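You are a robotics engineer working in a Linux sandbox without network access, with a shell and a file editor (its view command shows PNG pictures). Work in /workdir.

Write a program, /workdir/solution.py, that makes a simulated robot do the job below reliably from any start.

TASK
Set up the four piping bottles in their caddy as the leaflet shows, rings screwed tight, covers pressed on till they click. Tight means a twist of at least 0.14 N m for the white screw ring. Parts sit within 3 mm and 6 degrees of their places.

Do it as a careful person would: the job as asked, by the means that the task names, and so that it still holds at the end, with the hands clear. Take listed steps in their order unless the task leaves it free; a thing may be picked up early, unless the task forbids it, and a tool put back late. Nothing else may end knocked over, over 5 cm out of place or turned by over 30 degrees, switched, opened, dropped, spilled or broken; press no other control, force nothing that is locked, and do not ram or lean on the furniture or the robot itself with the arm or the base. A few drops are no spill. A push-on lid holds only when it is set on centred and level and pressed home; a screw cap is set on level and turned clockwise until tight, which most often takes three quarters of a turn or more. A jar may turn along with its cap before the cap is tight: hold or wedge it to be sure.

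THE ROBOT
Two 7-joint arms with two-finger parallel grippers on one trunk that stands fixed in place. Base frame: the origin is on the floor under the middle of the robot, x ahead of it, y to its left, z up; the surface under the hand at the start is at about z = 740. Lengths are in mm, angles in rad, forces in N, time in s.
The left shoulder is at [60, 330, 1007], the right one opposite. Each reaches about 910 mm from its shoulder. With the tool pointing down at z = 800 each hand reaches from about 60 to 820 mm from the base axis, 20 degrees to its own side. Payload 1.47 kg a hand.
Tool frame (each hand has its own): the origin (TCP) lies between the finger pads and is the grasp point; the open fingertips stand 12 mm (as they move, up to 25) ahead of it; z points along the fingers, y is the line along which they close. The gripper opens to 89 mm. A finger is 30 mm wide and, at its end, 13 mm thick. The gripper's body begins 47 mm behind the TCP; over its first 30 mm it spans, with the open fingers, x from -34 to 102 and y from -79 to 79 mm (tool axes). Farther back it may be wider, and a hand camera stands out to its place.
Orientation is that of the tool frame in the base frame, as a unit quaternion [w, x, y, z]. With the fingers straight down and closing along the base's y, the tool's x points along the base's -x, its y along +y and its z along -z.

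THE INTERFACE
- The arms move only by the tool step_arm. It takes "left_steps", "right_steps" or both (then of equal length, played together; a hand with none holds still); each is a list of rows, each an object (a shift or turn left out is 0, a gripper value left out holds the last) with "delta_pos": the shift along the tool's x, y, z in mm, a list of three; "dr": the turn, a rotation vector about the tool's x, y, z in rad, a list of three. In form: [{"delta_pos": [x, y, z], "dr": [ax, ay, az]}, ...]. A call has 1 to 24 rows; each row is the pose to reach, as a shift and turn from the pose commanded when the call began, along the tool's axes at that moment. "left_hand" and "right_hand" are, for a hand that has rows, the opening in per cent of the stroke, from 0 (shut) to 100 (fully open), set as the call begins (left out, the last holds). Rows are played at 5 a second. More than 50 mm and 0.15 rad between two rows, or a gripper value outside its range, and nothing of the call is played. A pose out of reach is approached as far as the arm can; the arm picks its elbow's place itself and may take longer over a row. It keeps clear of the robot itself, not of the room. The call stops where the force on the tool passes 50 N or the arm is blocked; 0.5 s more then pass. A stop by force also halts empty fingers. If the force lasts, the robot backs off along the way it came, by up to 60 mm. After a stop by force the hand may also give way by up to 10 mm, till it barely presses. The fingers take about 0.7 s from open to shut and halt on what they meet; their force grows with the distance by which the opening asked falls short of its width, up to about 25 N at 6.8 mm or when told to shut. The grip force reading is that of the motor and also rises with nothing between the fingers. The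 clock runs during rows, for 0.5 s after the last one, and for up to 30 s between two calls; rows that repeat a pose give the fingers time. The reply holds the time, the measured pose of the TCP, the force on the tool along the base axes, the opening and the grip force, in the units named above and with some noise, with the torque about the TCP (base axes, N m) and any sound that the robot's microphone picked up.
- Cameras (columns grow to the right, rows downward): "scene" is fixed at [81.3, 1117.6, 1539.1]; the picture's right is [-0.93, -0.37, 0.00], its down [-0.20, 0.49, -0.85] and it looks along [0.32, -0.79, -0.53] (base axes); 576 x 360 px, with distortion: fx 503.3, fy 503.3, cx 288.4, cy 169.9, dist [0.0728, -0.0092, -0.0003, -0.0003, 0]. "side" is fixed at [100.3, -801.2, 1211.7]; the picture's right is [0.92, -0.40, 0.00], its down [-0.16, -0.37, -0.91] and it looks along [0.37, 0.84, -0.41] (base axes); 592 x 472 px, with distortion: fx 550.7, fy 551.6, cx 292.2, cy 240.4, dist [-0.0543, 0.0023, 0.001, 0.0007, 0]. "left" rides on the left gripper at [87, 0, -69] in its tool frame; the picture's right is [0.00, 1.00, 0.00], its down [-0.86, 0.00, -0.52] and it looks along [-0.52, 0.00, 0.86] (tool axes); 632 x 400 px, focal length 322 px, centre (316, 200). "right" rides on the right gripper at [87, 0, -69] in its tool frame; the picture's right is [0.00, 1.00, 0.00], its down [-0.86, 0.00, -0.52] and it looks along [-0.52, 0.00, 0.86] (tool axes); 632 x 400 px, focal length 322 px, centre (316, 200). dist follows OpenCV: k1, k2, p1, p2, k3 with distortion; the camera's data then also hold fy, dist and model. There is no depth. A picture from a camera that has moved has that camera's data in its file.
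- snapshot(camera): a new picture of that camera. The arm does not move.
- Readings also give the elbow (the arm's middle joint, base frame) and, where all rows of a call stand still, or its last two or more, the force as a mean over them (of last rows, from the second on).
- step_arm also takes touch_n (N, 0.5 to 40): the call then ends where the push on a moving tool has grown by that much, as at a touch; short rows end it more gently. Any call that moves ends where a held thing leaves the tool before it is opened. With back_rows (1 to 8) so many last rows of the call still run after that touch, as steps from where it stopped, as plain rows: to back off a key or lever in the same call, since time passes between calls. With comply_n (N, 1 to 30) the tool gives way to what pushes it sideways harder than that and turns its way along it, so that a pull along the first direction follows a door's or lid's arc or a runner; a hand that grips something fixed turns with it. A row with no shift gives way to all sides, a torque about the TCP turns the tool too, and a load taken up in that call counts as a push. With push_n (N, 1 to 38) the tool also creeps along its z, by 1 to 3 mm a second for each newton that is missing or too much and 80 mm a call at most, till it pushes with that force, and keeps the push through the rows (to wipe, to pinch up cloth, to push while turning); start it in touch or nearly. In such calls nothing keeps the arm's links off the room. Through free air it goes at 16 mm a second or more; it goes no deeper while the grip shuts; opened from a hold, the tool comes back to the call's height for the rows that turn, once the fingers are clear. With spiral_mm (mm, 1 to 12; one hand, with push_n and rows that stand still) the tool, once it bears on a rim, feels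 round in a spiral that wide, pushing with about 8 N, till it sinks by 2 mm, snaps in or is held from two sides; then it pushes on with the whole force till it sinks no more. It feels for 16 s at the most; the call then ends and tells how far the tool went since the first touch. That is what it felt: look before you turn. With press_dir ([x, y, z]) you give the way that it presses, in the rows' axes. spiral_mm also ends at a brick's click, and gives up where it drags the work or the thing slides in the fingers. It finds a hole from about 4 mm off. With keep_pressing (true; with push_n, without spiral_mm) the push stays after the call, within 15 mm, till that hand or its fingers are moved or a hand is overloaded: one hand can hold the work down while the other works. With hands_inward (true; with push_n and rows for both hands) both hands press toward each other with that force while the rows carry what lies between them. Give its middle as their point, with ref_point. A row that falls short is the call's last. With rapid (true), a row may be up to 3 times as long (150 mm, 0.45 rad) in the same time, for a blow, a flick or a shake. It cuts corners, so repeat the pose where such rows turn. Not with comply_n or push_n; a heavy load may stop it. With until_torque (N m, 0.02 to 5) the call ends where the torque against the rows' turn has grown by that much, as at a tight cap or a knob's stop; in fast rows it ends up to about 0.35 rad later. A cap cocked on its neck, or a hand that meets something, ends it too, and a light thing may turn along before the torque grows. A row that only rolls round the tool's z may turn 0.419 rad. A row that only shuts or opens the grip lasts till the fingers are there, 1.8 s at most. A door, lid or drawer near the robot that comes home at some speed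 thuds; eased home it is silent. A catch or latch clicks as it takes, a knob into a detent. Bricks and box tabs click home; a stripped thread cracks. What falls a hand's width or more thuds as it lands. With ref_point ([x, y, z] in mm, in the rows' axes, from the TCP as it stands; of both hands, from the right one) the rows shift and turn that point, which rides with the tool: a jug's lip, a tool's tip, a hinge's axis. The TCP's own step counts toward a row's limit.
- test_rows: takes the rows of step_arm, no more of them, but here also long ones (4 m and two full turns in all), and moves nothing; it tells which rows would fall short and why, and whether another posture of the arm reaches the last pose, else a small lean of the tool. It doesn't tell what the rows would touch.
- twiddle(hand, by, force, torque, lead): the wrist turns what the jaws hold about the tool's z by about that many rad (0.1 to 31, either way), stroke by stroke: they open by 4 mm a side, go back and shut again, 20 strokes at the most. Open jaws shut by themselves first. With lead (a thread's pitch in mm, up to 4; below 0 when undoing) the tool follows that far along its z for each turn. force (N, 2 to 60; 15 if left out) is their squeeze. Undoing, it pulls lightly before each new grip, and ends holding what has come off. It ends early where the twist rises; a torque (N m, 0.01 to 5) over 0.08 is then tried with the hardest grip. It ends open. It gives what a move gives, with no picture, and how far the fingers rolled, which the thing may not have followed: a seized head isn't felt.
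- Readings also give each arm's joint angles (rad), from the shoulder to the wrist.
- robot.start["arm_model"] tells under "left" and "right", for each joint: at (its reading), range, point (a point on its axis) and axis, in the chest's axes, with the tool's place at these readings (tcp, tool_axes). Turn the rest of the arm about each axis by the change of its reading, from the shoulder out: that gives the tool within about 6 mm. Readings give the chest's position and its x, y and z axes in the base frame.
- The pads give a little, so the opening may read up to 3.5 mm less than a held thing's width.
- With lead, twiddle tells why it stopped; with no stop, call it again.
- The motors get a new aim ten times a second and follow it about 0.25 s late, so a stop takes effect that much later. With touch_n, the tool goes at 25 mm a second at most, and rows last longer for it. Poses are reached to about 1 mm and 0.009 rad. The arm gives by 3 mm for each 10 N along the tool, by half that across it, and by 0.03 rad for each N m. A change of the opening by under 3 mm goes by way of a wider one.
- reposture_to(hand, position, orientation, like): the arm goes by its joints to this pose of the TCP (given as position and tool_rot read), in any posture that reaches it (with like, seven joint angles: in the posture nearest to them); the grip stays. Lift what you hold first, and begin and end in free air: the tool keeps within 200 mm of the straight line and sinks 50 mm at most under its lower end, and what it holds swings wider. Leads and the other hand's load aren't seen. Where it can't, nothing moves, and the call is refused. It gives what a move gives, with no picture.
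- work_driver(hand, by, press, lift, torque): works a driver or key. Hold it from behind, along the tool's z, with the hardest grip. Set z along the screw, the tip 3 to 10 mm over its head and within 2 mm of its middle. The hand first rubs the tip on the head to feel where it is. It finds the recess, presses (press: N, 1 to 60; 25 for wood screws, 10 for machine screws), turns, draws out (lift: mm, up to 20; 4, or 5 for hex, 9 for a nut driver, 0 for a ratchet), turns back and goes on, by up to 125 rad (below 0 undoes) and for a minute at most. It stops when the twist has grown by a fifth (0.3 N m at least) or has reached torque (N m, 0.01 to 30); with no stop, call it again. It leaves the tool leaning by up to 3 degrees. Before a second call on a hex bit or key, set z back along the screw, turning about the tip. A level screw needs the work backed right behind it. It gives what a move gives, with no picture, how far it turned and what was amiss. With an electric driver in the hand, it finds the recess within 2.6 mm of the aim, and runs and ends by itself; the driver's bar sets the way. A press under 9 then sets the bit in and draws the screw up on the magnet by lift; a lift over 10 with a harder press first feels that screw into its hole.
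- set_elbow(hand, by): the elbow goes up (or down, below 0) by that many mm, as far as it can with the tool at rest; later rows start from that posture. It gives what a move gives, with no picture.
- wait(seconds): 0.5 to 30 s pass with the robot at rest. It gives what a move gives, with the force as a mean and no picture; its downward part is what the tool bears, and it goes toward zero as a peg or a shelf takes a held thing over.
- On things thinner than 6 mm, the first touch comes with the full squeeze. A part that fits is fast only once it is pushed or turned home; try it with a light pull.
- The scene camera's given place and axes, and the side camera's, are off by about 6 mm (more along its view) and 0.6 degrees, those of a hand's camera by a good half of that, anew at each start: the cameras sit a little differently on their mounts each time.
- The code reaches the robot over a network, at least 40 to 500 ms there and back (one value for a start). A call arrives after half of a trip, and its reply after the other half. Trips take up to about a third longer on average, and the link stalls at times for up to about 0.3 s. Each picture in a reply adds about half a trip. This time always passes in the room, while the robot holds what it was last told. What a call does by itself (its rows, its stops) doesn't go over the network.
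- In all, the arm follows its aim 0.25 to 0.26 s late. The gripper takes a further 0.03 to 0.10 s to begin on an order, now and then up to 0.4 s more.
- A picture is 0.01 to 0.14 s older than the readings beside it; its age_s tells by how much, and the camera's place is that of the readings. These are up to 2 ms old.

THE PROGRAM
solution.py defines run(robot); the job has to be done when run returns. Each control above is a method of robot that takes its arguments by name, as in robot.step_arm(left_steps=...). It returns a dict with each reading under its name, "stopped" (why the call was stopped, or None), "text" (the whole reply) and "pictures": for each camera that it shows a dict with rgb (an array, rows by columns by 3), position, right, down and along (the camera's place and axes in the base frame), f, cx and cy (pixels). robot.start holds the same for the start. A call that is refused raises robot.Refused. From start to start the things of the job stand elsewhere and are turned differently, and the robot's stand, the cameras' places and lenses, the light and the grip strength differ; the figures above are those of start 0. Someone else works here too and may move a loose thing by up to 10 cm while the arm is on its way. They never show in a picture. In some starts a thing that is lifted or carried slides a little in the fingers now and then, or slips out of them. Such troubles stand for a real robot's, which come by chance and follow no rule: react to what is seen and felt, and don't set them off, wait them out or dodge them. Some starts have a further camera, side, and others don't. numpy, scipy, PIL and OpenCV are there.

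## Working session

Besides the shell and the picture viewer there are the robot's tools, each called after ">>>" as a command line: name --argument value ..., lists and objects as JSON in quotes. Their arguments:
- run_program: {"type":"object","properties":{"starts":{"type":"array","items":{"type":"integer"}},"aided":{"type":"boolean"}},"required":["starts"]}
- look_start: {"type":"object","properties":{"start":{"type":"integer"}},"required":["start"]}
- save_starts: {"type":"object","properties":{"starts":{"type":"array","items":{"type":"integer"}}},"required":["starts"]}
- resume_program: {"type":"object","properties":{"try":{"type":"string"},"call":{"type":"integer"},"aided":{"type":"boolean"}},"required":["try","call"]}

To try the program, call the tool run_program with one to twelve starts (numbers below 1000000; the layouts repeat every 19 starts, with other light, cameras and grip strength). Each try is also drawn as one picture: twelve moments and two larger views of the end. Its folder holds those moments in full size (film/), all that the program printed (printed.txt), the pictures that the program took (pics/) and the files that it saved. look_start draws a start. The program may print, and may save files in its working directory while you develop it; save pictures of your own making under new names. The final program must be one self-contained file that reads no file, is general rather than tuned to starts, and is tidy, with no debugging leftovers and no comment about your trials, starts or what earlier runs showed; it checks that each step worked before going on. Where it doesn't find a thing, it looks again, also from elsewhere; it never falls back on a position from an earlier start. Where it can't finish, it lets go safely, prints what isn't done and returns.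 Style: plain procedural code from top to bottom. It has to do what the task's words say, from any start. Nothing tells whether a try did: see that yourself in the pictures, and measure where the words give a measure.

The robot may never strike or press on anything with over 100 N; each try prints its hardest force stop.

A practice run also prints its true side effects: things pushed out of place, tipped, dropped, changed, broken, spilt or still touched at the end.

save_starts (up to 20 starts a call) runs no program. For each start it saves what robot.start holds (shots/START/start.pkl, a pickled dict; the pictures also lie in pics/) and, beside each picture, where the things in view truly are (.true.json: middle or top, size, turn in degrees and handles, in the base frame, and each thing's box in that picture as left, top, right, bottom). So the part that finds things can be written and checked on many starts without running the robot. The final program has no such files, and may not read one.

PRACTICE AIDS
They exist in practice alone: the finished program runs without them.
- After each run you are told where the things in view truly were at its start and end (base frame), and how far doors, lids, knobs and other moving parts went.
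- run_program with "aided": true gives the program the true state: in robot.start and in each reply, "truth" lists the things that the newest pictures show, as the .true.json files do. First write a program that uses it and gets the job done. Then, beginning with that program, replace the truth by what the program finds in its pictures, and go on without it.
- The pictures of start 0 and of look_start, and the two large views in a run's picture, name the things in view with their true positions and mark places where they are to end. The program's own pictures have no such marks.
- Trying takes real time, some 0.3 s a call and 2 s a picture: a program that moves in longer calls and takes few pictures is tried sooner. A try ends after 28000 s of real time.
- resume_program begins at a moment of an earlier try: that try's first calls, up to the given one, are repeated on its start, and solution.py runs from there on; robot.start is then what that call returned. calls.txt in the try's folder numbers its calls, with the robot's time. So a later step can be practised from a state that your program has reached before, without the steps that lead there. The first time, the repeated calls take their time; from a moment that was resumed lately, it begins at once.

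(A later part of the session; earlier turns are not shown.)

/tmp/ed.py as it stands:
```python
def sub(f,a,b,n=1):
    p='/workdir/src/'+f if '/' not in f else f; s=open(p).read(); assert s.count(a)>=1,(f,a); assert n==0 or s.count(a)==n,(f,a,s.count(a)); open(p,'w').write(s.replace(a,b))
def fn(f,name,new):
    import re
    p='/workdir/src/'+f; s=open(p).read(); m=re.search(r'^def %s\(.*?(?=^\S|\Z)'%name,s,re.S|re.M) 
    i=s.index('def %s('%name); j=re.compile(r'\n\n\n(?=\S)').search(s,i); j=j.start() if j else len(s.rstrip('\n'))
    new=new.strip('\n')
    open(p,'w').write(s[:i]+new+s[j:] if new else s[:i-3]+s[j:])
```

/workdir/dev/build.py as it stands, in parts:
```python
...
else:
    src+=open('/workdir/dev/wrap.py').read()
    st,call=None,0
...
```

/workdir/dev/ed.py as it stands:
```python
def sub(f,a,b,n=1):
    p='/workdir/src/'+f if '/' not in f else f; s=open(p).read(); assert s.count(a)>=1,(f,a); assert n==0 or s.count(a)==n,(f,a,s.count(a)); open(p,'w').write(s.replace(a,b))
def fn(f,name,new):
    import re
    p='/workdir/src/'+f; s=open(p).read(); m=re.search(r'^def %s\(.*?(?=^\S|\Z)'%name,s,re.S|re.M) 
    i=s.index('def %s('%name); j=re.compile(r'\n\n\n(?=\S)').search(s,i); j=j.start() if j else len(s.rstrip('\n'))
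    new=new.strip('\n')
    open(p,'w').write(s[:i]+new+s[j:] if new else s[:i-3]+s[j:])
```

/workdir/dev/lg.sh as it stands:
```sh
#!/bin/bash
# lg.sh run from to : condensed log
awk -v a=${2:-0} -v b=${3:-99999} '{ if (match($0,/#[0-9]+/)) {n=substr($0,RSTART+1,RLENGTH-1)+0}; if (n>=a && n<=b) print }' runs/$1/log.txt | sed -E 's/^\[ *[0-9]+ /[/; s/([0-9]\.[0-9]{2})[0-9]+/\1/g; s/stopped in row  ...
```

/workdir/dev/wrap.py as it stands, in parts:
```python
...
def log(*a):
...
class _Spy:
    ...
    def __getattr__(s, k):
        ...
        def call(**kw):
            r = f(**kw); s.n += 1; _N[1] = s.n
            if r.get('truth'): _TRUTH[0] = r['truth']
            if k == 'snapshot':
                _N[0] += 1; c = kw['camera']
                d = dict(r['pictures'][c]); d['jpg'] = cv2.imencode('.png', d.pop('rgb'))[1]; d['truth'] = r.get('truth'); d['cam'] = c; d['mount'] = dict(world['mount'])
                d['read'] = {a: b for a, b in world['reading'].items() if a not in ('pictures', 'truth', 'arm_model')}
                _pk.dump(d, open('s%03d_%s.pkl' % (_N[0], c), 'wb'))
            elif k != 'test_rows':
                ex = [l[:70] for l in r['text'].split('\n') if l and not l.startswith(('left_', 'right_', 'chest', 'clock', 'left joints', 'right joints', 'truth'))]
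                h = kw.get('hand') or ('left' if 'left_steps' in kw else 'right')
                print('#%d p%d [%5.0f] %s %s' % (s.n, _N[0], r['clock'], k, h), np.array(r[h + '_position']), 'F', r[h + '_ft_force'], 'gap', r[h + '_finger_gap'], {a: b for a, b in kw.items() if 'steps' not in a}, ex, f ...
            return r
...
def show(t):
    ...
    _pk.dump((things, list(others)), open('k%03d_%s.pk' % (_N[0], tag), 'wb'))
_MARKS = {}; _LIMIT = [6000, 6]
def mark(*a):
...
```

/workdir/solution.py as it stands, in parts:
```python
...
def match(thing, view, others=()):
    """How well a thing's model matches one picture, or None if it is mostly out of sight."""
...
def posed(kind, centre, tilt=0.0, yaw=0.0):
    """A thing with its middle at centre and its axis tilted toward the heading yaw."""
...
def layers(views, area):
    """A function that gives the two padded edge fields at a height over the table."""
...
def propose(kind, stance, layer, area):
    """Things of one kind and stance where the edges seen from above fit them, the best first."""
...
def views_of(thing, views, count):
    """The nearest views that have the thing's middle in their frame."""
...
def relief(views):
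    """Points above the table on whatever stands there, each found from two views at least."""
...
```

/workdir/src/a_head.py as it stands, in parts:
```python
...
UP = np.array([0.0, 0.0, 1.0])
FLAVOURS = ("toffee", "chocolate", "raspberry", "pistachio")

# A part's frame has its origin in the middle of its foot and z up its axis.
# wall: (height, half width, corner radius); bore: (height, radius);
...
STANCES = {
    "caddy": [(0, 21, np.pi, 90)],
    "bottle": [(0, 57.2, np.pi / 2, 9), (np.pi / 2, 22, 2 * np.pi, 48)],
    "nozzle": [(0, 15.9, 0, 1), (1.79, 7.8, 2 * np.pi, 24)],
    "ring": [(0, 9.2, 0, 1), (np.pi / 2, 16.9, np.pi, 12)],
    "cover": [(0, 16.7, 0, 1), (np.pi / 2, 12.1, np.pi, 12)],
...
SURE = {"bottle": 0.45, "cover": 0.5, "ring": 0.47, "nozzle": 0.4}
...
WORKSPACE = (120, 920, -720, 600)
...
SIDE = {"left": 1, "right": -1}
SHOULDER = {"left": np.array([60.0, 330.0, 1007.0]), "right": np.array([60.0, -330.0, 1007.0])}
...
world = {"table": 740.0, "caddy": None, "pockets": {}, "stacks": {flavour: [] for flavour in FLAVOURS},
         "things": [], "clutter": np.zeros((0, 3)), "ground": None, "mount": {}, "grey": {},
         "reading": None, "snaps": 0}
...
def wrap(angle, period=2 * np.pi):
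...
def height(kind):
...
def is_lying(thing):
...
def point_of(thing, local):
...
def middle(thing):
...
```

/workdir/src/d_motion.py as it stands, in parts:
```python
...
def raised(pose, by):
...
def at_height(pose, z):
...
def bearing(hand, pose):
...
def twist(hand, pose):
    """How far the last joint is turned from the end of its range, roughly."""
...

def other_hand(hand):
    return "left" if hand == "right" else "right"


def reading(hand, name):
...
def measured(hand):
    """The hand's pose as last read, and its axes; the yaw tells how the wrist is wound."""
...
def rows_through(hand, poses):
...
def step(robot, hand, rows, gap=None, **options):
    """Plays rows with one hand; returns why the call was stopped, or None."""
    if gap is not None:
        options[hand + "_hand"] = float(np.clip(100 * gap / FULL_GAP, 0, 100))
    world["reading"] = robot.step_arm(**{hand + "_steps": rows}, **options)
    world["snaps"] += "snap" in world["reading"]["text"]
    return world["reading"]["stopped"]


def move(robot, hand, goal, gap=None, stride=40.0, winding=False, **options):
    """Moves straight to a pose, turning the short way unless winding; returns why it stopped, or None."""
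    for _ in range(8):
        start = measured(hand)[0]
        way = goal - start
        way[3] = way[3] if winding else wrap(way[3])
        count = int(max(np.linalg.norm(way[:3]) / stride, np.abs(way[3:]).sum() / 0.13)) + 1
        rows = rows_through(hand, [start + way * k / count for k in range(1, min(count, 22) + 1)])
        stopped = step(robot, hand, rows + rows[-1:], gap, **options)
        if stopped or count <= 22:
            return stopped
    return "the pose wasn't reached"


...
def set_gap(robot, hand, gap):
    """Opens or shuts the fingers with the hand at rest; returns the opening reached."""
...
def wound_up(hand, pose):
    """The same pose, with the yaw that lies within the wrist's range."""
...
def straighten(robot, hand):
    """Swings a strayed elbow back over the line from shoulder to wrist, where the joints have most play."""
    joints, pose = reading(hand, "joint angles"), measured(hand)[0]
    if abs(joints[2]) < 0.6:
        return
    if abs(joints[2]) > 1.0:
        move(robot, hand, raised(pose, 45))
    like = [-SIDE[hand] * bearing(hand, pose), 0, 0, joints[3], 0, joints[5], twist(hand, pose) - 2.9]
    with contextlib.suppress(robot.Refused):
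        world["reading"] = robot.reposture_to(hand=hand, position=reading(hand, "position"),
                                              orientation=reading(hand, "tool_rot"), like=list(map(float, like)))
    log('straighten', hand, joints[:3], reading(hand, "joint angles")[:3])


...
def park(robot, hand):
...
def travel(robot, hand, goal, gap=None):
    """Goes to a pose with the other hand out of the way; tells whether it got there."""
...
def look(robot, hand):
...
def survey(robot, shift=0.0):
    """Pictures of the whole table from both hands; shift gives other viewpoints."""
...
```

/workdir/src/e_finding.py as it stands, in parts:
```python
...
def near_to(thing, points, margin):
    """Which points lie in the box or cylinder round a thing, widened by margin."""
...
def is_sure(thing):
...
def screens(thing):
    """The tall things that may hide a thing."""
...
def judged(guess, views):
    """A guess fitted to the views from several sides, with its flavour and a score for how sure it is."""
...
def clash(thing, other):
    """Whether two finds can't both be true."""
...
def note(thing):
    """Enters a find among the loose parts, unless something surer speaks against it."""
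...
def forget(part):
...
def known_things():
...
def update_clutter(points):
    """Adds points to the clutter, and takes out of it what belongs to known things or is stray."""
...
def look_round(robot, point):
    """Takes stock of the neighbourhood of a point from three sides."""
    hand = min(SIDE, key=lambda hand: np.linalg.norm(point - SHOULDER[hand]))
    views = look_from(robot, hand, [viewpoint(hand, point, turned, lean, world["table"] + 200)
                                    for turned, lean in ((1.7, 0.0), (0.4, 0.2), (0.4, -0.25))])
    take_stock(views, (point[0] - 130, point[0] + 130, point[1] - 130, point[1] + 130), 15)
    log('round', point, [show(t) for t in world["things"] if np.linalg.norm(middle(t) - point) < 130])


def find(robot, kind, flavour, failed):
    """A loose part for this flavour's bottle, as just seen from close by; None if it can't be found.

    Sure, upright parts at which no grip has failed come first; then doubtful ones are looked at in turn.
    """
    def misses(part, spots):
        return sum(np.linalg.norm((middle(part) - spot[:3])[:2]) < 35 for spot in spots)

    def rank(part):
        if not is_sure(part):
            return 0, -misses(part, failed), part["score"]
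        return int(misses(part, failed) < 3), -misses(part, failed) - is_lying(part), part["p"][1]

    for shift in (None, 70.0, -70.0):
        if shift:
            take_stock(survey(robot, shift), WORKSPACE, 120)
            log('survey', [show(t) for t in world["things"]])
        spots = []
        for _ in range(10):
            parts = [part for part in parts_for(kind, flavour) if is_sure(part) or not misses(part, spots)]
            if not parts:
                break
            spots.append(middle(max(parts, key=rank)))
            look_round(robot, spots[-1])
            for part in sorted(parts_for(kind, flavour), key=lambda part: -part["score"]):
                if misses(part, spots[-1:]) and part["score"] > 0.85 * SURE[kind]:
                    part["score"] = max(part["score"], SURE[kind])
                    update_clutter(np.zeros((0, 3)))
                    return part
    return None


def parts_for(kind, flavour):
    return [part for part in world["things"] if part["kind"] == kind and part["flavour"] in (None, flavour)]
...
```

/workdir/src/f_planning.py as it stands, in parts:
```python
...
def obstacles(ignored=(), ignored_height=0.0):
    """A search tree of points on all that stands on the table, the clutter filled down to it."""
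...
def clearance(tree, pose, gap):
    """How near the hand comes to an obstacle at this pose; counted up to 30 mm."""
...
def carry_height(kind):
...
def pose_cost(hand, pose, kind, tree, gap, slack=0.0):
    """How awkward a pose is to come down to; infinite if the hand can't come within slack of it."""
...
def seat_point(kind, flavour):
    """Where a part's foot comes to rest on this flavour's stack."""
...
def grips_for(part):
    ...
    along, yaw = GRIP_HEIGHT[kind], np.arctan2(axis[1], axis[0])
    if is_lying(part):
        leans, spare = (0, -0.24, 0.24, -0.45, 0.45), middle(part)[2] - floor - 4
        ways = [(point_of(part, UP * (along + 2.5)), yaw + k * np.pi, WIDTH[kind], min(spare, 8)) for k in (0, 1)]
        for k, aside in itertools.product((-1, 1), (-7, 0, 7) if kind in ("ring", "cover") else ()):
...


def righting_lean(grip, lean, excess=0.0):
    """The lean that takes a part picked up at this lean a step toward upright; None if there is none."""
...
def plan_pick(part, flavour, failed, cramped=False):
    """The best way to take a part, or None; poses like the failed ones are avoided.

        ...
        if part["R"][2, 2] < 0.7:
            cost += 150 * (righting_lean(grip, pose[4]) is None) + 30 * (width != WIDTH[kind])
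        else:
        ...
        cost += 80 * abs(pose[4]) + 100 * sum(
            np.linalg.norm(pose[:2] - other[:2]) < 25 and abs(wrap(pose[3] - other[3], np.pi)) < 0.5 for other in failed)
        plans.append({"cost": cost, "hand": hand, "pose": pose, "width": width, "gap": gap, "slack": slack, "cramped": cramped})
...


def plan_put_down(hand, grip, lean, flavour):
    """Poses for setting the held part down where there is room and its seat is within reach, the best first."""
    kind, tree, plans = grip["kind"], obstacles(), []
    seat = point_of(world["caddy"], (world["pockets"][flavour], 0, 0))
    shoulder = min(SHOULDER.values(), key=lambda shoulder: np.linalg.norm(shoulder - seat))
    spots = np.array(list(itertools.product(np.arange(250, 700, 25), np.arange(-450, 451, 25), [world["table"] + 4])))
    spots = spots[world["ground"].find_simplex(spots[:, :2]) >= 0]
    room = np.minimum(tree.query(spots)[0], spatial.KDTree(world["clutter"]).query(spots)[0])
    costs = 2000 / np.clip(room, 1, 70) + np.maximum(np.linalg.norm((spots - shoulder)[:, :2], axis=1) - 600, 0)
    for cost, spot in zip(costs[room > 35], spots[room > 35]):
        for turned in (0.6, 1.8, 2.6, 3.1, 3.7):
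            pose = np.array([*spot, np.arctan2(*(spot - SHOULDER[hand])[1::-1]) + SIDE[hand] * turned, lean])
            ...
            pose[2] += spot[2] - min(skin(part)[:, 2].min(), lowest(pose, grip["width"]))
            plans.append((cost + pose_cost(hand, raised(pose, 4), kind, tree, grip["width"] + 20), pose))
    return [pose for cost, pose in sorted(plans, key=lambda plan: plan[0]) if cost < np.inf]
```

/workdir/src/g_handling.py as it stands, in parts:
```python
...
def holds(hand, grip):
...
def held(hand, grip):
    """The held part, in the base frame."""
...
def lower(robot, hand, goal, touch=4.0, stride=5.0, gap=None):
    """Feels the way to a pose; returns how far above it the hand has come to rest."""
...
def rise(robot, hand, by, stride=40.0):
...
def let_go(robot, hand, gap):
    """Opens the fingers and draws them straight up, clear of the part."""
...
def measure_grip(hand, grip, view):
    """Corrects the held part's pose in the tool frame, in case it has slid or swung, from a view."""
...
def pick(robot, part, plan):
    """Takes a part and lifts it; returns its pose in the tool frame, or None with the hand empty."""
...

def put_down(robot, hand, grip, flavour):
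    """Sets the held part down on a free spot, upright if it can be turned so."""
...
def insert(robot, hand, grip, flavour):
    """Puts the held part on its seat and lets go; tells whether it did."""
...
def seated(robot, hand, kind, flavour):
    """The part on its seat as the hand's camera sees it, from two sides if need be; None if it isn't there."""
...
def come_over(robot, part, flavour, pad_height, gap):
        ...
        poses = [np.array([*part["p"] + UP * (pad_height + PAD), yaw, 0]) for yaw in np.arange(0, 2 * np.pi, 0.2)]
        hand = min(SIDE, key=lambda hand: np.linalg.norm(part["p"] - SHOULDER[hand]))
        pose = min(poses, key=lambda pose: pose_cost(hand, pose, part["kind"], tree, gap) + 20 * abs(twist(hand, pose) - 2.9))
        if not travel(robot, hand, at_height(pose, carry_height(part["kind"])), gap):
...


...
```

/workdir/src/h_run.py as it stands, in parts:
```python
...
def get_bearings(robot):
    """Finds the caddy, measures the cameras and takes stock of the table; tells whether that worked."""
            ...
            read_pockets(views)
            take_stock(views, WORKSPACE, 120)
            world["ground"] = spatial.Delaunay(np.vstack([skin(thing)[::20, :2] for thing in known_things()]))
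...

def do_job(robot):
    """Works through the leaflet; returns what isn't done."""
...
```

```bash
cd /workdir; for r in 57 58 60 65 69 70 75; do echo "$r: $(grep -h RESULT runs/019_start$r/log.txt | sed -E 's/.*#([0-9]+) p[0-9]+\] RESULT/#\1/; s/moved /m/; s/, /,/' | tr '\n' ';')"; done; cat runs/019*/log.txt | grep -c straighten; cat runs/019*/log.txt | grep cross | head; cat runs/019*/moves.txt | grep -c "out of reach"
```

```text
57: #81 no plan;#83 no plan;#85 no plan;#87 no plan;#89 no plan;#91 no plan;#93 no plan;#95 no plan;#97 no plan;#99 no plan;#101 no plan;#103 no plan;#105 no plan;#107 no plan;#109 no plan;#111 no plan;#113 no plan;#115 no plan;#117 no plan;#119 no plan;#121 no plan;#123 no plan;#125 no plan;#127 no plan;#129 no plan;#131 no plan;#133 no plan;#135 no plan;#137 no plan;#139 no plan;#141 no plan;#143 no plan;#145 no plan;#147 no plan;#149 no plan;#151 no plan;#153 no plan;#155 no plan;#157 no plan;#159 no plan;#161 no plan;#163 no plan;#165 no plan;#167 no plan;#169 no plan;#171 no plan;#173 no plan;#175 no plan;#177 no plan;#179 no plan;#181 no plan;#183 no plan;#185 no plan;#187 no plan;#189 no plan;#191 no plan;#193 no plan;#195 no plan;#197 no plan;#199 no plan;#201 no plan;#203 no plan;#205 no plan;#207 no plan;#209 no plan;#211 no plan;#213 no plan;#215 no plan;#217 no plan;#219 no plan;#221 no plan;#223 no plan;#225 no plan;#227 no plan;#229 no plan;#231 no plan;#233 no plan;#235 no plan;#237 no plan;#239 no plan;#241 no plan;#243 no plan;#245 no plan;#247 no plan;#249 no plan;#251 no plan;#253 no plan;#255 no plan;#257 no plan;#259 no plan;#261 no plan;#263 no plan;#265 no plan;#267 no plan;#269 no plan;#271 no plan;#273 no plan;#275 no plan;#277 no plan;#279 no plan;#281 no plan;#283 no plan;#285 no plan;#287 no plan;#289 no plan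;#291 no plan;#293 no plan;#295 no plan;#297 no plan;#299 no plan;#301 no plan;#303 no plan;#305 no plan;#307 no plan;#309 no plan;#311 no plan;#313 no plan;#315 no plan;#317 no plan;#319 no plan;#321 no plan;#323 no plan;#325 no plan;#327 no plan;#329 no plan;#331 no plan;#333 no plan;#335 no plan;#337 no plan;#339 no plan;#341 no plan;#343 no plan;#345 no plan;#347 no plan;#349 no plan;#351 no plan;#353 no plan;#355 no plan;#357 no plan;#359 no plan;#361 no plan;#363 no plan;#365 no plan;#367 no plan;#369 no plan;#371 no plan;#373 no plan;#375 no plan;#377 no plan;#379 no plan;#381 no plan;#383 no plan;#385 no plan;#387 no plan;#389 no plan;#391 no plan;#393 no plan;#395 no plan;#397 no plan;#399 no plan;#401 no plan;#403 no plan;#405 no plan;#407 no plan;#409 no plan;#411 no plan;#413 no plan;#415 no plan;#417 no plan;#419 no plan;#421 no plan;#423 no plan;#425 no plan;#427 no plan;#429 no plan;#431 no plan;#433 no plan;#435 no plan;#437 no plan;#439 no plan;#441 no plan;#443 no plan;#445 no plan;#447 no plan;#449 no plan;#451 no plan;#453 no plan;#455 no plan;#457 no plan;#459 no plan;#461 no plan;#463 no plan;#465 no plan;#467 no plan;#469 no plan;#471 no plan;#473 no plan;#475 no plan;#477 no plan;#479 no plan;#481 no plan;#483 no plan;#485 no plan;#487 no plan;#489 no plan;#491 no plan;#493 no plan;#495 no plan;#497 no plan;#499 no plan;#501 no plan;#503 no plan;#505 no plan;#507 no plan;#509 no plan;#511 no plan;#513 no plan;#515 no plan;#517 no plan;#519 no plan;#521 no plan;#523 no plan;#525 no plan;#527 no plan;#529 no plan;#531 no plan;#533 no plan;#535 no plan;#537 no plan;#539 no plan;#541 no plan;#543 no plan;#545 no plan;#547 no plan;#549 no plan;#551 no plan;#553 no plan;#555 no plan;#557 no plan;#559 no plan;#561 no plan;#563 no plan;#565 no plan;#567 no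 plan;#569 no plan;#571 no plan;#573 no plan;#575 no plan;#577 no plan;#579 no plan;#581 no plan;#583 no plan;#585 no plan;#587 no plan;#589 no plan;#591 no plan;#593 no plan;#595 no plan;#597 no plan;#599 no plan;#601 no plan;#603 no plan;#605 no plan;#607 no plan;#609 no plan;#611 no plan;#613 no plan;#615 no plan;#617 no plan;#619 no plan;#621 no plan;#623 no plan;#625 no plan;#627 no plan;#629 no plan;#631 no plan;#633 no plan;#635 no plan;#637 no plan;#639 no plan;#641 no plan;#643 no plan;#645 no plan;#647 no plan;#649 no plan;#651 no plan;#653 no plan;#655 no plan;#657 no plan;#659 no plan;#661 no plan;#663 no plan;#665 no plan;#667 no plan;#669 no plan;#671 no plan;#673 no plan;#675 no plan;#677 no plan;#679 no plan;#681 no plan;#683 no plan;#685 no plan;#687 no plan;#689 no plan;#691 no plan;#693 no plan;#695 no plan;#697 no plan;#699 no plan;#701 no plan;#703 no plan;#705 no plan;#707 no plan;#709 no plan;#711 no plan;#713 no plan;#715 no plan;#717 no plan;#719 no plan;#721 no plan;#723 no plan;#725 no plan;#727 no plan;#729 no plan;#731 no plan;#733 no plan;#735 no plan;#737 no plan;#739 no plan;#741 no plan;#743 no plan;#745 no plan;#747 no plan;#749 no plan;#751 no plan;#753 no plan;#755 no plan;#757 no plan;#759 no plan;#761 no plan;#763 no plan;#765 no plan;#767 no plan;#769 no plan;#771 no plan;#773 no plan;#775 no plan;#777 no plan;#779 no plan;#781 no plan;#783 no plan;#785 no plan;#787 no plan;#789 no plan;#791 no plan;#793 no plan;#795 no plan;#797 no plan;#799 no plan;#801 no plan;#803 no plan;#805 no plan;#807 no plan;#809 no plan;#811 no plan;#813 no plan;#815 no plan;#817 no plan;#819 no plan;#821 no plan;#823 no plan;#825 no plan;#827 no plan;#829 no plan;#831 no plan;#833 no plan;#835 no plan;#837 no plan;#839 no plan;#841 no plan;#843 no plan;#845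 no plan;#847 no plan;#849 no plan;#851 no plan;#853 no plan;#855 no plan;#857 no plan;#859 no plan;#861 no plan;#863 no plan;#865 no plan;#867 no plan;#869 no plan;#871 no plan;#873 no plan;#875 no plan;#877 no plan;#879 no plan;#881 no plan;#883 no plan;#885 no plan;#887 no plan;#889 no plan;#891 no plan;#893 no plan;#895 no plan;#897 no plan;#899 no plan;#901 no plan;#903 no plan;#905 no plan;#907 no plan;#909 no plan;#911 no plan;#913 no plan;#915 no plan;#917 no plan;#919 no plan;#921 no plan;#923 no plan;#925 no plan;#927 no plan;#929 no plan;#931 no plan;#933 no plan;#935 no plan;#937 no plan;#939 no plan;#941 no plan;#943 no plan;#945 no plan;#947 no plan;#949 no plan;#951 no plan;#953 no plan;#955 no plan;#957 no plan;#959 no plan;#961 no plan;#963 no plan;#965 no plan;#967 no plan;#969 no plan;#971 no plan;#973 no plan;#975 no plan;#977 no plan;#979 no plan;#981 no plan;#983 no plan;#985 no plan;#987 no plan;#989 no plan;#991 no plan;#993 no plan;#995 no plan;#997 no plan;#999 no plan;#1001 no plan;#1003 no plan;#1005 no plan;#1007 no plan;#1009 no plan;#1011 no plan;#1013 no plan;#1015 no plan;#1017 no plan;#1019 no plan;#1021 no plan;#1023 no plan;#1025 no plan;#1027 no plan;#1029 no plan;#1031 no plan;#1033 no plan;#1035 no plan;#1037 no plan;#1039 no plan;#1041 no plan;#1043 no plan;#1045 no plan;#1047 no plan;#1049 no plan;#1051 no plan;#1053 no plan;#1055 no plan;#1057 no plan;#1059 no plan;#1061 no plan;#1063 no plan;#1065 no plan;#1067 no plan;#1069 no plan;#1071 no plan;#1073 no plan;#1075 no plan;#1077 no plan;#1079 no plan;#1081 no plan;#1083 no plan;#1085 no plan;#1087 no plan;#1089 no plan;#1091 no plan;#1093 no plan;#1095 no plan;#1097 no plan;#1099 no plan;#1101 no plan;#1103 no plan;#1105 no plan;#1107 no plan;#1109 no plan;#1111 no plan;
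58: #134 lost;
60: 
65: #88 no plan;#94 no plan;#100 no plan;#106 no plan;#112 no plan;#118 no plan;#124 no plan;#130 no plan;#136 no plan;#142 no plan;#148 no plan;#154 no plan;#160 no plan;#166 no plan;#172 no plan;#178 no plan;#184 no plan;#190 no plan;#196 no plan;#202 no plan;#208 no plan;#214 no plan;#220 no plan;#226 no plan;#232 no plan;#238 no plan;#244 no plan;#250 no plan;#256 no plan;#262 no plan;#268 no plan;#274 no plan;#280 no plan;#286 no plan;#292 no plan;#298 no plan;#304 no plan;#310 no plan;#316 no plan;#322 no plan;#328 no plan;#334 no plan;#340 no plan;#346 no plan;#352 no plan;#358 no plan;#364 no plan;#370 no plan;#376 no plan;#382 no plan;#388 no plan;#395 no plan;#401 no plan;#407 no plan;#413 no plan;#419 no plan;#425 no plan;#431 no plan;#437 no plan;#443 no plan;#449 no plan;#455 no plan;#461 no plan;#467 no plan;#473 no plan;#479 no plan;#485 no plan;#491 no plan;#497 no plan;#503 no plan;#509 no plan;#515 no plan;#521 no plan;#527 no plan;#533 no plan;#539 no plan;#545 no plan;#551 no plan;#557 no plan;#563 no plan;#569 no plan;#575 no plan;#581 no plan;#587 no plan;#593 no plan;#599 no plan;#605 no plan;#611 no plan;#617 no plan;#623 no plan;#629 no plan;#635 no plan;#641 no plan;#647 no plan;#653 no plan;#660 no plan;
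69: #122 (0.0,-3) lying m11;#122 no plan;#129 no plan;#135 no plan;#141 no plan;#147 no plan;#153 no plan;#160 no plan;#166 no plan;#172 no plan;#179 no plan;#185 no plan;#191 no plan;#197 no plan;#203 no plan;#210 no plan;#216 no plan;#222 no plan;#228 no plan;#234 no plan;#241 no plan;#247 no plan;#253 no plan;#259 no plan;#265 no plan;#272 no plan;#278 no plan;#284 no plan;#290 no plan;#296 no plan;#303 no plan;#309 no plan;#315 no plan;#321 no plan;#327 no plan;#334 no plan;#340 no plan;#346 no plan;#352 no plan;#359 no plan;#365 no plan;#371 no plan;#377 no plan;#383 no plan;#390 no plan;#396 no plan;#402 no plan;#408 no plan;#414 no plan;#421 no plan;#427 no plan;#433 no plan;#439 no plan;#445 no plan;#452 no plan;#458 no plan;#464 no plan;#470 no plan;#476 no plan;#483 no plan;#489 no plan;#495 no plan;#501 no plan;#507 no plan;#514 no plan;#520 no plan;#526 no plan;#532 no plan;#539 no plan;#545 no plan;#551 no plan;#558 no plan;#564 no plan;#570 no plan;#577 no plan;#583 no plan;#589 no plan;
70: #122 (-0.24,0) UP m9;
75: #120 (-0.12,0) UP m10;
64
20
```

```bash
cd /workdir; W=200 dev/lg.sh 019_start57 70 83 | cut -c1-330 | tail -5; W=200 dev/lg.sh 019_start58 80 140 | tail -22; W=200 dev/lg.sh 019_start69 80 123 | tail -14;  cat runs/019*/moves.txt | grep "out of reach" | sed -E 's/step_arm //; s/F \[.*row ([0-9]+) .*/row \1/; s/ +/ /g' | head -20 | tr '\n' ';'
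```

```text
[#80 p34] straighten left [0.04, 1.03, 0.76] [0.19, 0.94, 0.33]
[#81 p35] round [892.6 78.3 757.8] [nU0.41(893,78,758)]
[#81 p35] RESULT no plan
[#83 p36] round [892.6 78.3 757.8] [nU0.50(893,78,758)]
[#83 p36] RESULT no plan
[#81 p34] straighten left [0.52, -1.01, -0.64] [-0.42, -0.69, -0.15]
[#87 p37] round [ 487.6 -295.4 751.9] [nU0.41(422,-373,760), nL0.50(488,-295,752)]
[#87 p37] plan right [ 490.5 -291. 773.9 238. -13.8] 43.5 False
[#90 p37] straighten right [-0.77, 0.00, 0.96] [-0.77, 0.00, 0.96]
[#92 p37] lower right left -0.7 None [0.1, -0.2, 0.0]
[#93 p38] hover nL0.50(488,-295,752) shift [-0.3 0.4 0. ] match 0.63
[#97 p38] lower right left -0.2 None [0.8, 0.0, -0.2]
[#98 p38] lower right left 2.8 TOUCH [-0.1, 0.2, 0.8]
[#100 p38] closed 18.2 27.6 [-0. 0.3 -0.2] [0.2, -0.6, 0.1]
[#103 p39] grip 0.54 [-17. -0. 20.7] was [-16.3 0.1 22.1] axis [100. -0.6 -1.5] was [99.9 -0.8 -3.5]
[#104 p39] put down [ 388.7 -214.6 771.9 -128.1 67. ] False
[#105 p39] straighten right [-0.72, -0.00, 0.90] [-0.72, -0.00, 0.90]
[#115 p39] lower right left 177.5 the pose wasnt reached [0.5, -0.1, -0.8]
[#123 p39] lower right left 194.4 the pose wasnt reached [0.5, -0.2, 1.0]
[#134 p42] round [ 404.2 -204.8 755.9] [bUto0.59(454,-133,798), rU0.69(375,-138,749), nL0.28(426,-135,744), nL0.33(426,-221,750)]
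[#134 p42] RESULT lost
[#134 p42] ===== end real 429 cpu 66
[#92 p37] lower right left 0.5 None [0.5, 0.0, 0.2]
[#93 p38] hover nL0.50(532,-99,748) shift [0.1 0.6 0.1] match 0.48
[#97 p38] lower right left -0.8 None [-0.1, -0.3, 0.3]
[#98 p38] lower right left 3.9 TOUCH [-0.3, 0.1, -0.3]
[#100 p38] closed 21.5 27.5 [-0.2 0.1 -0.1] [0.4, 0.2, -0.1]
[#103 p39] grip 0.59 [-13.8 0.5 13.4] was [-14.3 -0. 14.4] axis [97.5 -0.1 22.3] was [98.4 0.2 18. ]
[#104 p39] put down [606.1 59.9 768.4 -66.3 67. ] False
[#106 p39] straighten right [-0.13, 0.94, 0.72] [0.00, 0.87, 0.47]
[#108 p39] lower right left -1.0 None [-0.8, 0.5, -0.3]
[#109 p39] lower right left 8.7 TOUCH [0.1, -0.4, 0.6]
[#119 p40] straighten left [0.03, 0.81, 0.66] [0.15, 0.76, 0.41]
[#122 p42] round [601.8 74.1 755.9] [nU0.51(474,92,756), bUra0.63(537,137,799), nU0.48(662,109,756), rU0.63(504,1,749), nL0.48(597,84,748)]
[#122 p42] RESULT (0.0, -3) lying moved 11
[#122 p42] RESULT no plan
#106 p39 [ 207] right [ 393.4 -218.8 960.2] row 12;#107 p39 [ 208] right [ 393.3 -218.9 957.3] row 1;#108 p39 [ 208] right [ 393.5 -218.9 956.1] row 1;#109 p39 [ 209] right [ 393.4 -218.9 956.1] row 1;#110 p39 [ 210] right [ 393.4 -218.9 956.2] row 1;#111 p39 [ 211] right [ 393.4 -218.9 956.2] row 1;#112 p39 [ 212] right [ 393.3 -219. 955.5] row 1;#113 p39 [ 212] right [ 393.2 -219. 955.3] row 1;#114 p39 [ 213] right [ 393.3 -219. 955.4] row 1;#115 p39 [ 214] right [ 393.3 -219. 955.4] row 1;#116 p39 [ 215] right [ 393.3 -219. 955.4] row 3;#117 p39 [ 216] right [ 393.3 -219. 955.4] row 2;#118 p39 [ 218] right [ 393.3 -218.9 954.2] row 4;#119 p39 [ 218] right [ 393.4 -218.9 954.3] row 2;#120 p39 [ 220] right [ 393.4 -218.9 954.3] row 2;#121 p39 [ 221] right [ 393.4 -218.9 954.3] row 3;#122 p39 [ 222] right [ 393.4 -218.9 954.3] row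 2;#123 p39 [ 223] right [ 393.4 -218.9 954.3] row 3;#125 p39 [ 226] right [ 393.4 -218.9 954.3] row 1;#114 p39 [ 228] right [532.5 365.3 960.2] row 4;
```

```bash
cd /workdir; cat > /tmp/e4.py <<'EOF'
exec(open('/workdir/dev/ed.py').read())
D,E,F,G,H='d_motion.py','e_finding.py','f_planning.py','g_handling.py','h_run.py'
sub(D,'''        if stopped or count <= 22:
            return stopped
    return "the pose wasn't reached"''','''        if stopped or count <= 22 or "out of reach" in world["reading"]["text"]:
            break
    return stopped''')
sub(D,'''    like = [-SIDE[hand] * bearing(hand, pose), 0, 0, joints[3], 0, joints[5], twist(hand, pose) - 2.9]''',
'''    like = [-SIDE[hand] * bearing(hand, pose), 0, 0, *joints[3:]]''')
sub(D,'''def other_hand(hand):''','''def nearest_hand(point):
    return min(SIDE, key=lambda hand: np.linalg.norm(point - SHOULDER[hand]))


def other_hand(hand):''')
sub(E,'''    hand = min(SIDE, key=lambda hand: np.linalg.norm(point - SHOULDER[hand]))
''','''    hand = nearest_hand(point)
''')
sub(G,'''        hand = min(SIDE, key=lambda hand: np.linalg.norm(part["p"] - SHOULDER[hand]))
''','''        hand = nearest_hand(part["p"])
''')
sub(F,'''    seat = point_of(world["caddy"], (world["pockets"][flavour], 0, 0))
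    shoulder = min(SHOULDER.values(), key=lambda shoulder: np.linalg.norm(shoulder - seat))
''','''    shoulder = SHOULDER[nearest_hand(seat_point("bottle", flavour))]
''')
fn(E,'take_stock','''
def is_plausible(guess):
    """Whether a part could be there: within an arm's reach, and not inside a known thing."""
    return (np.linalg.norm((guess["p"] - SHOULDER[nearest_hand(guess["p"])])[:2]) < 800
            and not any(clash(guess, other) for other in known_things()))


def take_stock(views, area, count, wanted=None):
    """Brings the loose parts and the clutter in an area up to date, from up to count guesses for each stance.

    The search for a kind ends when its set is complete, unless it is the wanted kind.
    """
    for thing in list(world["things"]):
        x, y, _ = middle(thing)
        seen = [view for view in views_of(thing, views, 5) if match(thing, view, screens(thing)) is not None]
        if area[0] < x < area[1] and area[2] < y < area[3] and len(seen) > 1:
            forget(thing)
            note(judged(thing, views))
    layer = layers(views, area)
    for kind in SURE:
        for stance in STANCES[kind]:
            guesses = filter(is_plausible, propose(kind, stance, layer, area))
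            for _ in range(count):
                complete = kind != wanted and sum(thing["kind"] == kind for thing in known_things()) >= len(FLAVOURS)
                guess = None if complete else next(guesses, None)
                if guess is None:
                    break
                note(judged(guess, views))
    update_clutter(relief(views))
''')
fn(E,'find','''
def find(robot, kind, flavour, failed):
    """A loose part for this flavour's bottle, as just seen from close by; None if it can't be found.

    Sure, upright parts at which no grip has failed come first, then the doubtful ones, then new surveys.
    """
    def misses(part, spots):
        return sum(np.linalg.norm((middle(part) - spot[:3])[:2]) < 35 for spot in spots)

    def rank(part):
        if not is_sure(part):
            return 0, 0, part["score"]
        return 1, -misses(part, failed) - is_lying(part), part["p"][1]

    for shift in (None, 70.0, -70.0):
        if shift:
            take_stock(survey(robot, shift), WORKSPACE, 120, kind)
            log('survey', [show(t) for t in world["things"]])
        spots = []
        for _ in range(10):
            parts = [part for part in parts_for(kind, flavour)
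                     if (is_sure(part) or not misses(part, spots)) and (shift or misses(part, failed) < 3)]
            if not parts:
                break
            spots.append(middle(max(parts, key=rank)))
            look_round(robot, spots[-1])
            for part in sorted(parts_for(kind, flavour), key=lambda part: -part["score"]):
                if misses(part, spots[-1:]) and part["score"] > 0.85 * SURE[kind]:
                    part["score"] = max(part["score"], SURE[kind])
                    update_clutter(np.zeros((0, 3)))
                    return part
    return None
''')
sub(F,'''        leans, spare = (0, -0.24, 0.24, -0.45, 0.45), middle(part)[2] - floor - 4
''','''        steepest, spare = 0.12 if kind == "nozzle" else 0.45, middle(part)[2] - floor - 4
        leans = (0, -0.24, 0.24, -steepest, steepest)
''')
sub(F,'''cost += 150 * (righting_lean(grip, pose[4]) is None)''','''cost += 70 * (righting_lean(grip, pose[4]) is None)''')
sub(F,'''            np.linalg.norm(pose[:2] - other[:2]) < 25 and abs''','''            np.linalg.norm(pose[:2] - other[:2]) < 25 and abs''')
sub(F,'''2000 / np.clip(room, 1, 70)''','''4000 / np.clip(room, 1, 100)''')
sub(F,'''        for turned in (0.6, 1.8, 2.6, 3.1, 3.7):''','''        for turned in (0.6, 1.8, 2.6, 3.1, 3.7, 4.4):''')
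sub(F,'''            plans.append((cost + pose_cost(hand, raised(pose, 4), kind, tree, grip["width"] + 20), pose))''',
'''            sideways = 25 * abs(lean * (turned - np.pi))
            plans.append((cost + sideways + pose_cost(hand, raised(pose, 4), kind, tree, grip["width"] + 20), pose))''')
fn(G,'put_down','''
def touch_down(robot, hand, grip, pose):
    """Carries the held part to a pose on the table; tells whether it bears on the table there."""
    start, over = measured(hand)[0], wound_up(hand, at_height(pose, carry_height(grip["kind"])))
    way = [start + (over - start) * share for share in np.linspace(0.125, 1, 8)] + [raised(pose, 80), pose]
    reply = robot.test_rows(**{hand + "_steps": rows_through(hand, way)})
    log('put down', pose * [1, 1, 1, 57.3, 57.3], hand + " hand would fall short" in reply and reply["text"][:200])
    if hand + " hand would fall short" in reply or not travel(robot, hand, over) or not holds(hand, grip):
        return False
    move(robot, hand, raised(pose, 70), stride=20)
    if lower(robot, hand, raised(pose, 8)) < 6 and lower(robot, hand, raised(pose, -12), 2.5, 1.5) < 21:
        return True
    move(robot, hand, over)
    return False


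def release(robot, hand):
    """If the hand holds something, feels straight down till that rests, and lets go."""
    gap, pose = reading(hand, "finger_gap"), measured(hand)[0]
    if reading(hand, "gripper_force") > 10 and gap > 5:
        lower(robot, hand, at_height(pose, world["table"]))
        let_go(robot, hand, gap + 15)


def put_down(robot, hand, grip, flavour):
    """Sets the held part down on a free spot, upright if it can be turned so."""
    kind, lean = grip["kind"], measured(hand)[0][4]
    measure_grip(hand, grip, look(robot, hand))
    leans = [lean for lean in (righting_lean(grip, lean, 0.25), lean) if lean is not None]
    poses = (pose for lean in leans for pose in plan_put_down(hand, grip, lean, flavour)[:20])
    landed = any(holds(hand, grip) and touch_down(robot, hand, grip, pose) for pose in poses)
    centre = middle(held(hand, grip))
    if landed:
        set_gap(robot, hand, grip["width"] + 20)
        pose, axes = measured(hand)
        move(robot, hand, pose - np.append(15 * axes[:, 2], [0, 0]), stride=5)
        rise(robot, hand, 70, 10)
    release(robot, hand)
    pose = at_height(measured(hand)[0], carry_height(kind))
    move(robot, hand, pose)
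    move(robot, hand, np.array([*pose[:4], 0]))
    note(dict(posed(kind, (*centre[:2], world["table"] + height(kind) / 2)), flavour=grip["flavour"], score=SURE[kind]))
''')
fn(G,'set_up','''
def take(robot, part, flavour, failed):
    """Picks a part up the best way; returns the hand and the grip, or None twice with the try noted as failed."""
    plan = plan_pick(part, flavour, failed)
    log('plan', plan and (plan["hand"], plan["pose"] * [1, 1, 1, 57.3, 57.3], plan["gap"], plan["width"], plan["cramped"], 'room %.1f' % clearance(obstacles([part]), plan["pose"], plan["gap"])))
    grip = plan and pick(robot, part, plan)
    if grip is None:
        failed.append(plan["pose"] if plan else np.array([*middle(part), 0, 0]))
        return None, None
    forget(part)
    return plan["hand"], grip


def lying_by_caddy():
    return [part for part in world["things"]
            if is_sure(part) and is_lying(part) and near_to(world["caddy"], middle(part), 70)]


def clear_caddy(robot):
    """Stands up what lies so near the caddy that the bottles in it would be in the hand's way."""
    failed = []
    while lying_by_caddy() and len(failed) < 3:
        mark('clear')
        look_round(robot, middle(lying_by_caddy()[0]))
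        for part in lying_by_caddy()[:1]:
            flavour = part["flavour"] or FLAVOURS[0]
            hand, grip = take(robot, part, flavour, failed)
            if hand:
                put_down(robot, hand, grip, flavour)


def set_up(robot, kind, flavour):
    """Finds a part and puts it on this flavour's stack, by way of the table if need be."""
    failed = []
    for _ in range(9):
        mark(kind, flavour)
        part = find(robot, kind, flavour, failed)
        if part is None:
            return
        hand, grip = take(robot, part, flavour, failed)
        if hand is None:
            continue
        if insert(robot, hand, grip, flavour):
            new = seated(robot, hand, kind, flavour)
            if new is not None:
                world["stacks"][flavour].append(dict(new, fast=grip["fast"]))
                return
        elif holds(hand, grip):
            put_down(robot, hand, grip, flavour)
        else:
            note(part)
''')
s=open('/workdir/src/h_run.py').read()
s=s[:s.index('def do_job')]+'''def is_done(flavour, level):
    stack = world["stacks"][flavour]
    return len(stack) > level and stack[level]["fast"]


def do_job(robot):
    """Works through the leaflet, and stops after a step that it can't complete."""
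    clear_caddy(robot)
    flavours = sorted(FLAVOURS, key=lambda flavour: -seat_point("bottle", flavour)[1])
    for level, kind in enumerate(STEPS):
        for flavour in flavours * 2:
            stack = world["stacks"][flavour]
            if len(stack) == level:
                set_up(robot, kind, flavour)
            if len(stack) > level and not is_done(flavour, level):
                stack[level]["fast"] = (tighten if kind == "ring" else press_home)(robot, stack[level], flavour)
        if not all(is_done(flavour, level) for flavour in FLAVOURS):
            return


def run(robot):
    world["reading"] = robot.start
    try:
        if get_bearings(robot):
            do_job(robot)
    except robot.Refused as refusal:
        print(f"The robot refused a call: {refusal}")
    for hand in SIDE:
        release(robot, hand)
        park(robot, hand)
    undone = [f"{flavour} {kind}" for level, kind in enumerate(STEPS) for flavour in FLAVOURS if not is_done(flavour, level)]
    print(f"Not in place or not fast: {', '.join(undone)}." if undone else "All four bottles are set up.")
'''
open('/workdir/src/h_run.py','w').write(s)
sub('a_head.py','''"raspberry", "pistachio")
''','''"raspberry", "pistachio")
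STEPS = ("bottle", "nozzle", "ring", "cover")
''')
sub('/workdir/dev/wrap.py','ex = [l[:70]','ex = [l[:170 if "of reach" in l else 70]')
sub('/workdir/dev/wrap.py','_LIMIT = [6000, 6]','_LIMIT = [5000, 9]')
EOF
python3 /tmp/e4.py; python3 dev/build.py dev; cat /tmp/t20.py; python3 -m pyflakes solution.py 2>&1 | head
```

```text
1636 lines
exec(open('/workdir/dev/lib.py').read())
for L in map(int,sys.argv[1:]):
    world.update(pickle.load(open('/tmp/W%d.pkl'%L,'rb'))); world['stacks']={f:[] for f in FLAVOURS}
    for t in world['things']:
        if t['score']>.345 and t['R'][2,2]<.7: t['score']=.6
    world['things']=[t for t in world['things'] if t['score']>.375]
    for t in world['things']: t['score']=max(t['score'],.5)
    update_clutter(np.zeros((0,3)))
    world["ground"] = spatial.Delaunay(np.vstack([skin(thing)[::20, :2] for thing in known_things()]))
    flavours = sorted(FLAVOURS, key=lambda flavour: -seat_point("bottle", flavour)[1]); out=[]; t0=time.time()
    for kind in ('bottle','nozzle','ring','cover'):
        for f in flavours:
            parts=parts_for(kind,f); seat=dict(kind=kind,flavour=f,p=seat_point(kind,f),R=world['caddy']['R'])
            if not parts: out.append('MISSING '+kind)
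            else:
                part=max(parts,key=lambda t:(not is_lying(t),t['p'][1])); plan=plan_pick(part,f,[])
                if plan is None: out.append('NOPLAN '+show(part))
                else:
                    hand,pose,gap=plan['hand'],plan['pose'],plan['gap']; room=clearance(obstacles([part]),pose,gap); grip=dict(in_tool(part,pose[:3],tool_axes(pose)),width=plan['width']); forget(part)
                    c,sp=plan_seat(hand,grip,f,obstacles(world['stacks'][f])); s=''
                    if c==np.inf:
                        r=righting_lean(grip,pose[4]); pl=plan_put_down(hand,grip,pose[4] if r is None else r,f); s+=' down%d%s'%(len(pl),'!' if r is None else '')
                    else:
                        sr=clearance(obstacles(world['stacks'][f]),sp,WIDTH[kind]+10)
                        if sr<8: s+=' seatroom%.0f'%sr
                    s+=' CRAMPED'*plan['cramped']+' ENDS'*(plan['width']!=WIDTH[kind])
                    if room<6: s+=' room%.0f'%room
                    if abs(pose[4])>.2: s+=' lean%.0f'%np.degrees(pose[4])
                    if s: out.append(show(part)[:2]+hand[0]+s)
                forget(part)
            world['stacks'][f].append(seat)
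    print('L%d %.0fs'%(L,time.time()-t0),'; '.join(out),flush=True)
python3.13: No module named pyflakes
```

```bash
cd /workdir; cat > /tmp/e5.py <<'EOF'
exec(open('/workdir/dev/ed.py').read())
sub('g_handling.py','''        else:
            note(part)
''','''        else:
            look_round(robot, at_height(measured(hand)[0], world["table"])[:3])
''')
EOF
python3 /tmp/e5.py; python3 dev/build.py dev; (timeout 500 python3 /tmp/t20.py 0 4 6 7 8 10 11 > /tmp/o1 2>&1 &  timeout 500 python3 /tmp/t20.py 12 14 15 16 17 18 3 > /tmp/o2 2>&1; wait); cat /tmp/o1 /tmp/o2
```

```text
1636 lines
L0 34s nLr down315 lean-14
L4 23s bUl lean-17; cUr lean-17
L6 21s nLr down951! CRAMPED room1
L7 23s 
L8 27s bUl down562; NOPLAN nL0.60(382,-164,749); nLr down278 lean-14
L10 19s nUr lean17
L11 18s 
L12 36s nLr down386 lean-14; cLr down748! ENDS room2
L14 27s NOPLAN nL0.60(204,-201,748)
L15 20s NOPLAN nU0.50(892,84,759)
L16 22s 
L17 25s bUl lean-26; rUr lean17; cUr lean-26
L18 29s nLr down611 lean-14
L3 14s nLr down448 lean-14
```

```bash
cd /workdir && ls && wc -l src/*.py solution.py && python3 dev/build.py dev && python3 -c "import ast;ast.parse(open('solution.py').read())" && ls runs | tail -20
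```

```text
dev
pics
runs
shots
solution.py
src
start0
   135 src/a_head.py
   282 src/b_models.py
   163 src/c_search.py
   198 src/d_motion.py
   213 src/e_finding.py
   178 src/f_planning.py
   351 src/g_handling.py
    51 src/h_run.py
  1636 solution.py
  3207 total
1636 lines
016_start56
017_start57
017_start58
017_start60
017_start62
017_start63
017_start65
017_start66
017_start69
017_start70
017_start71
018_start57
018_start69
019_start57
019_start58
019_start60
019_start65
019_start69
019_start70
019_start75
```

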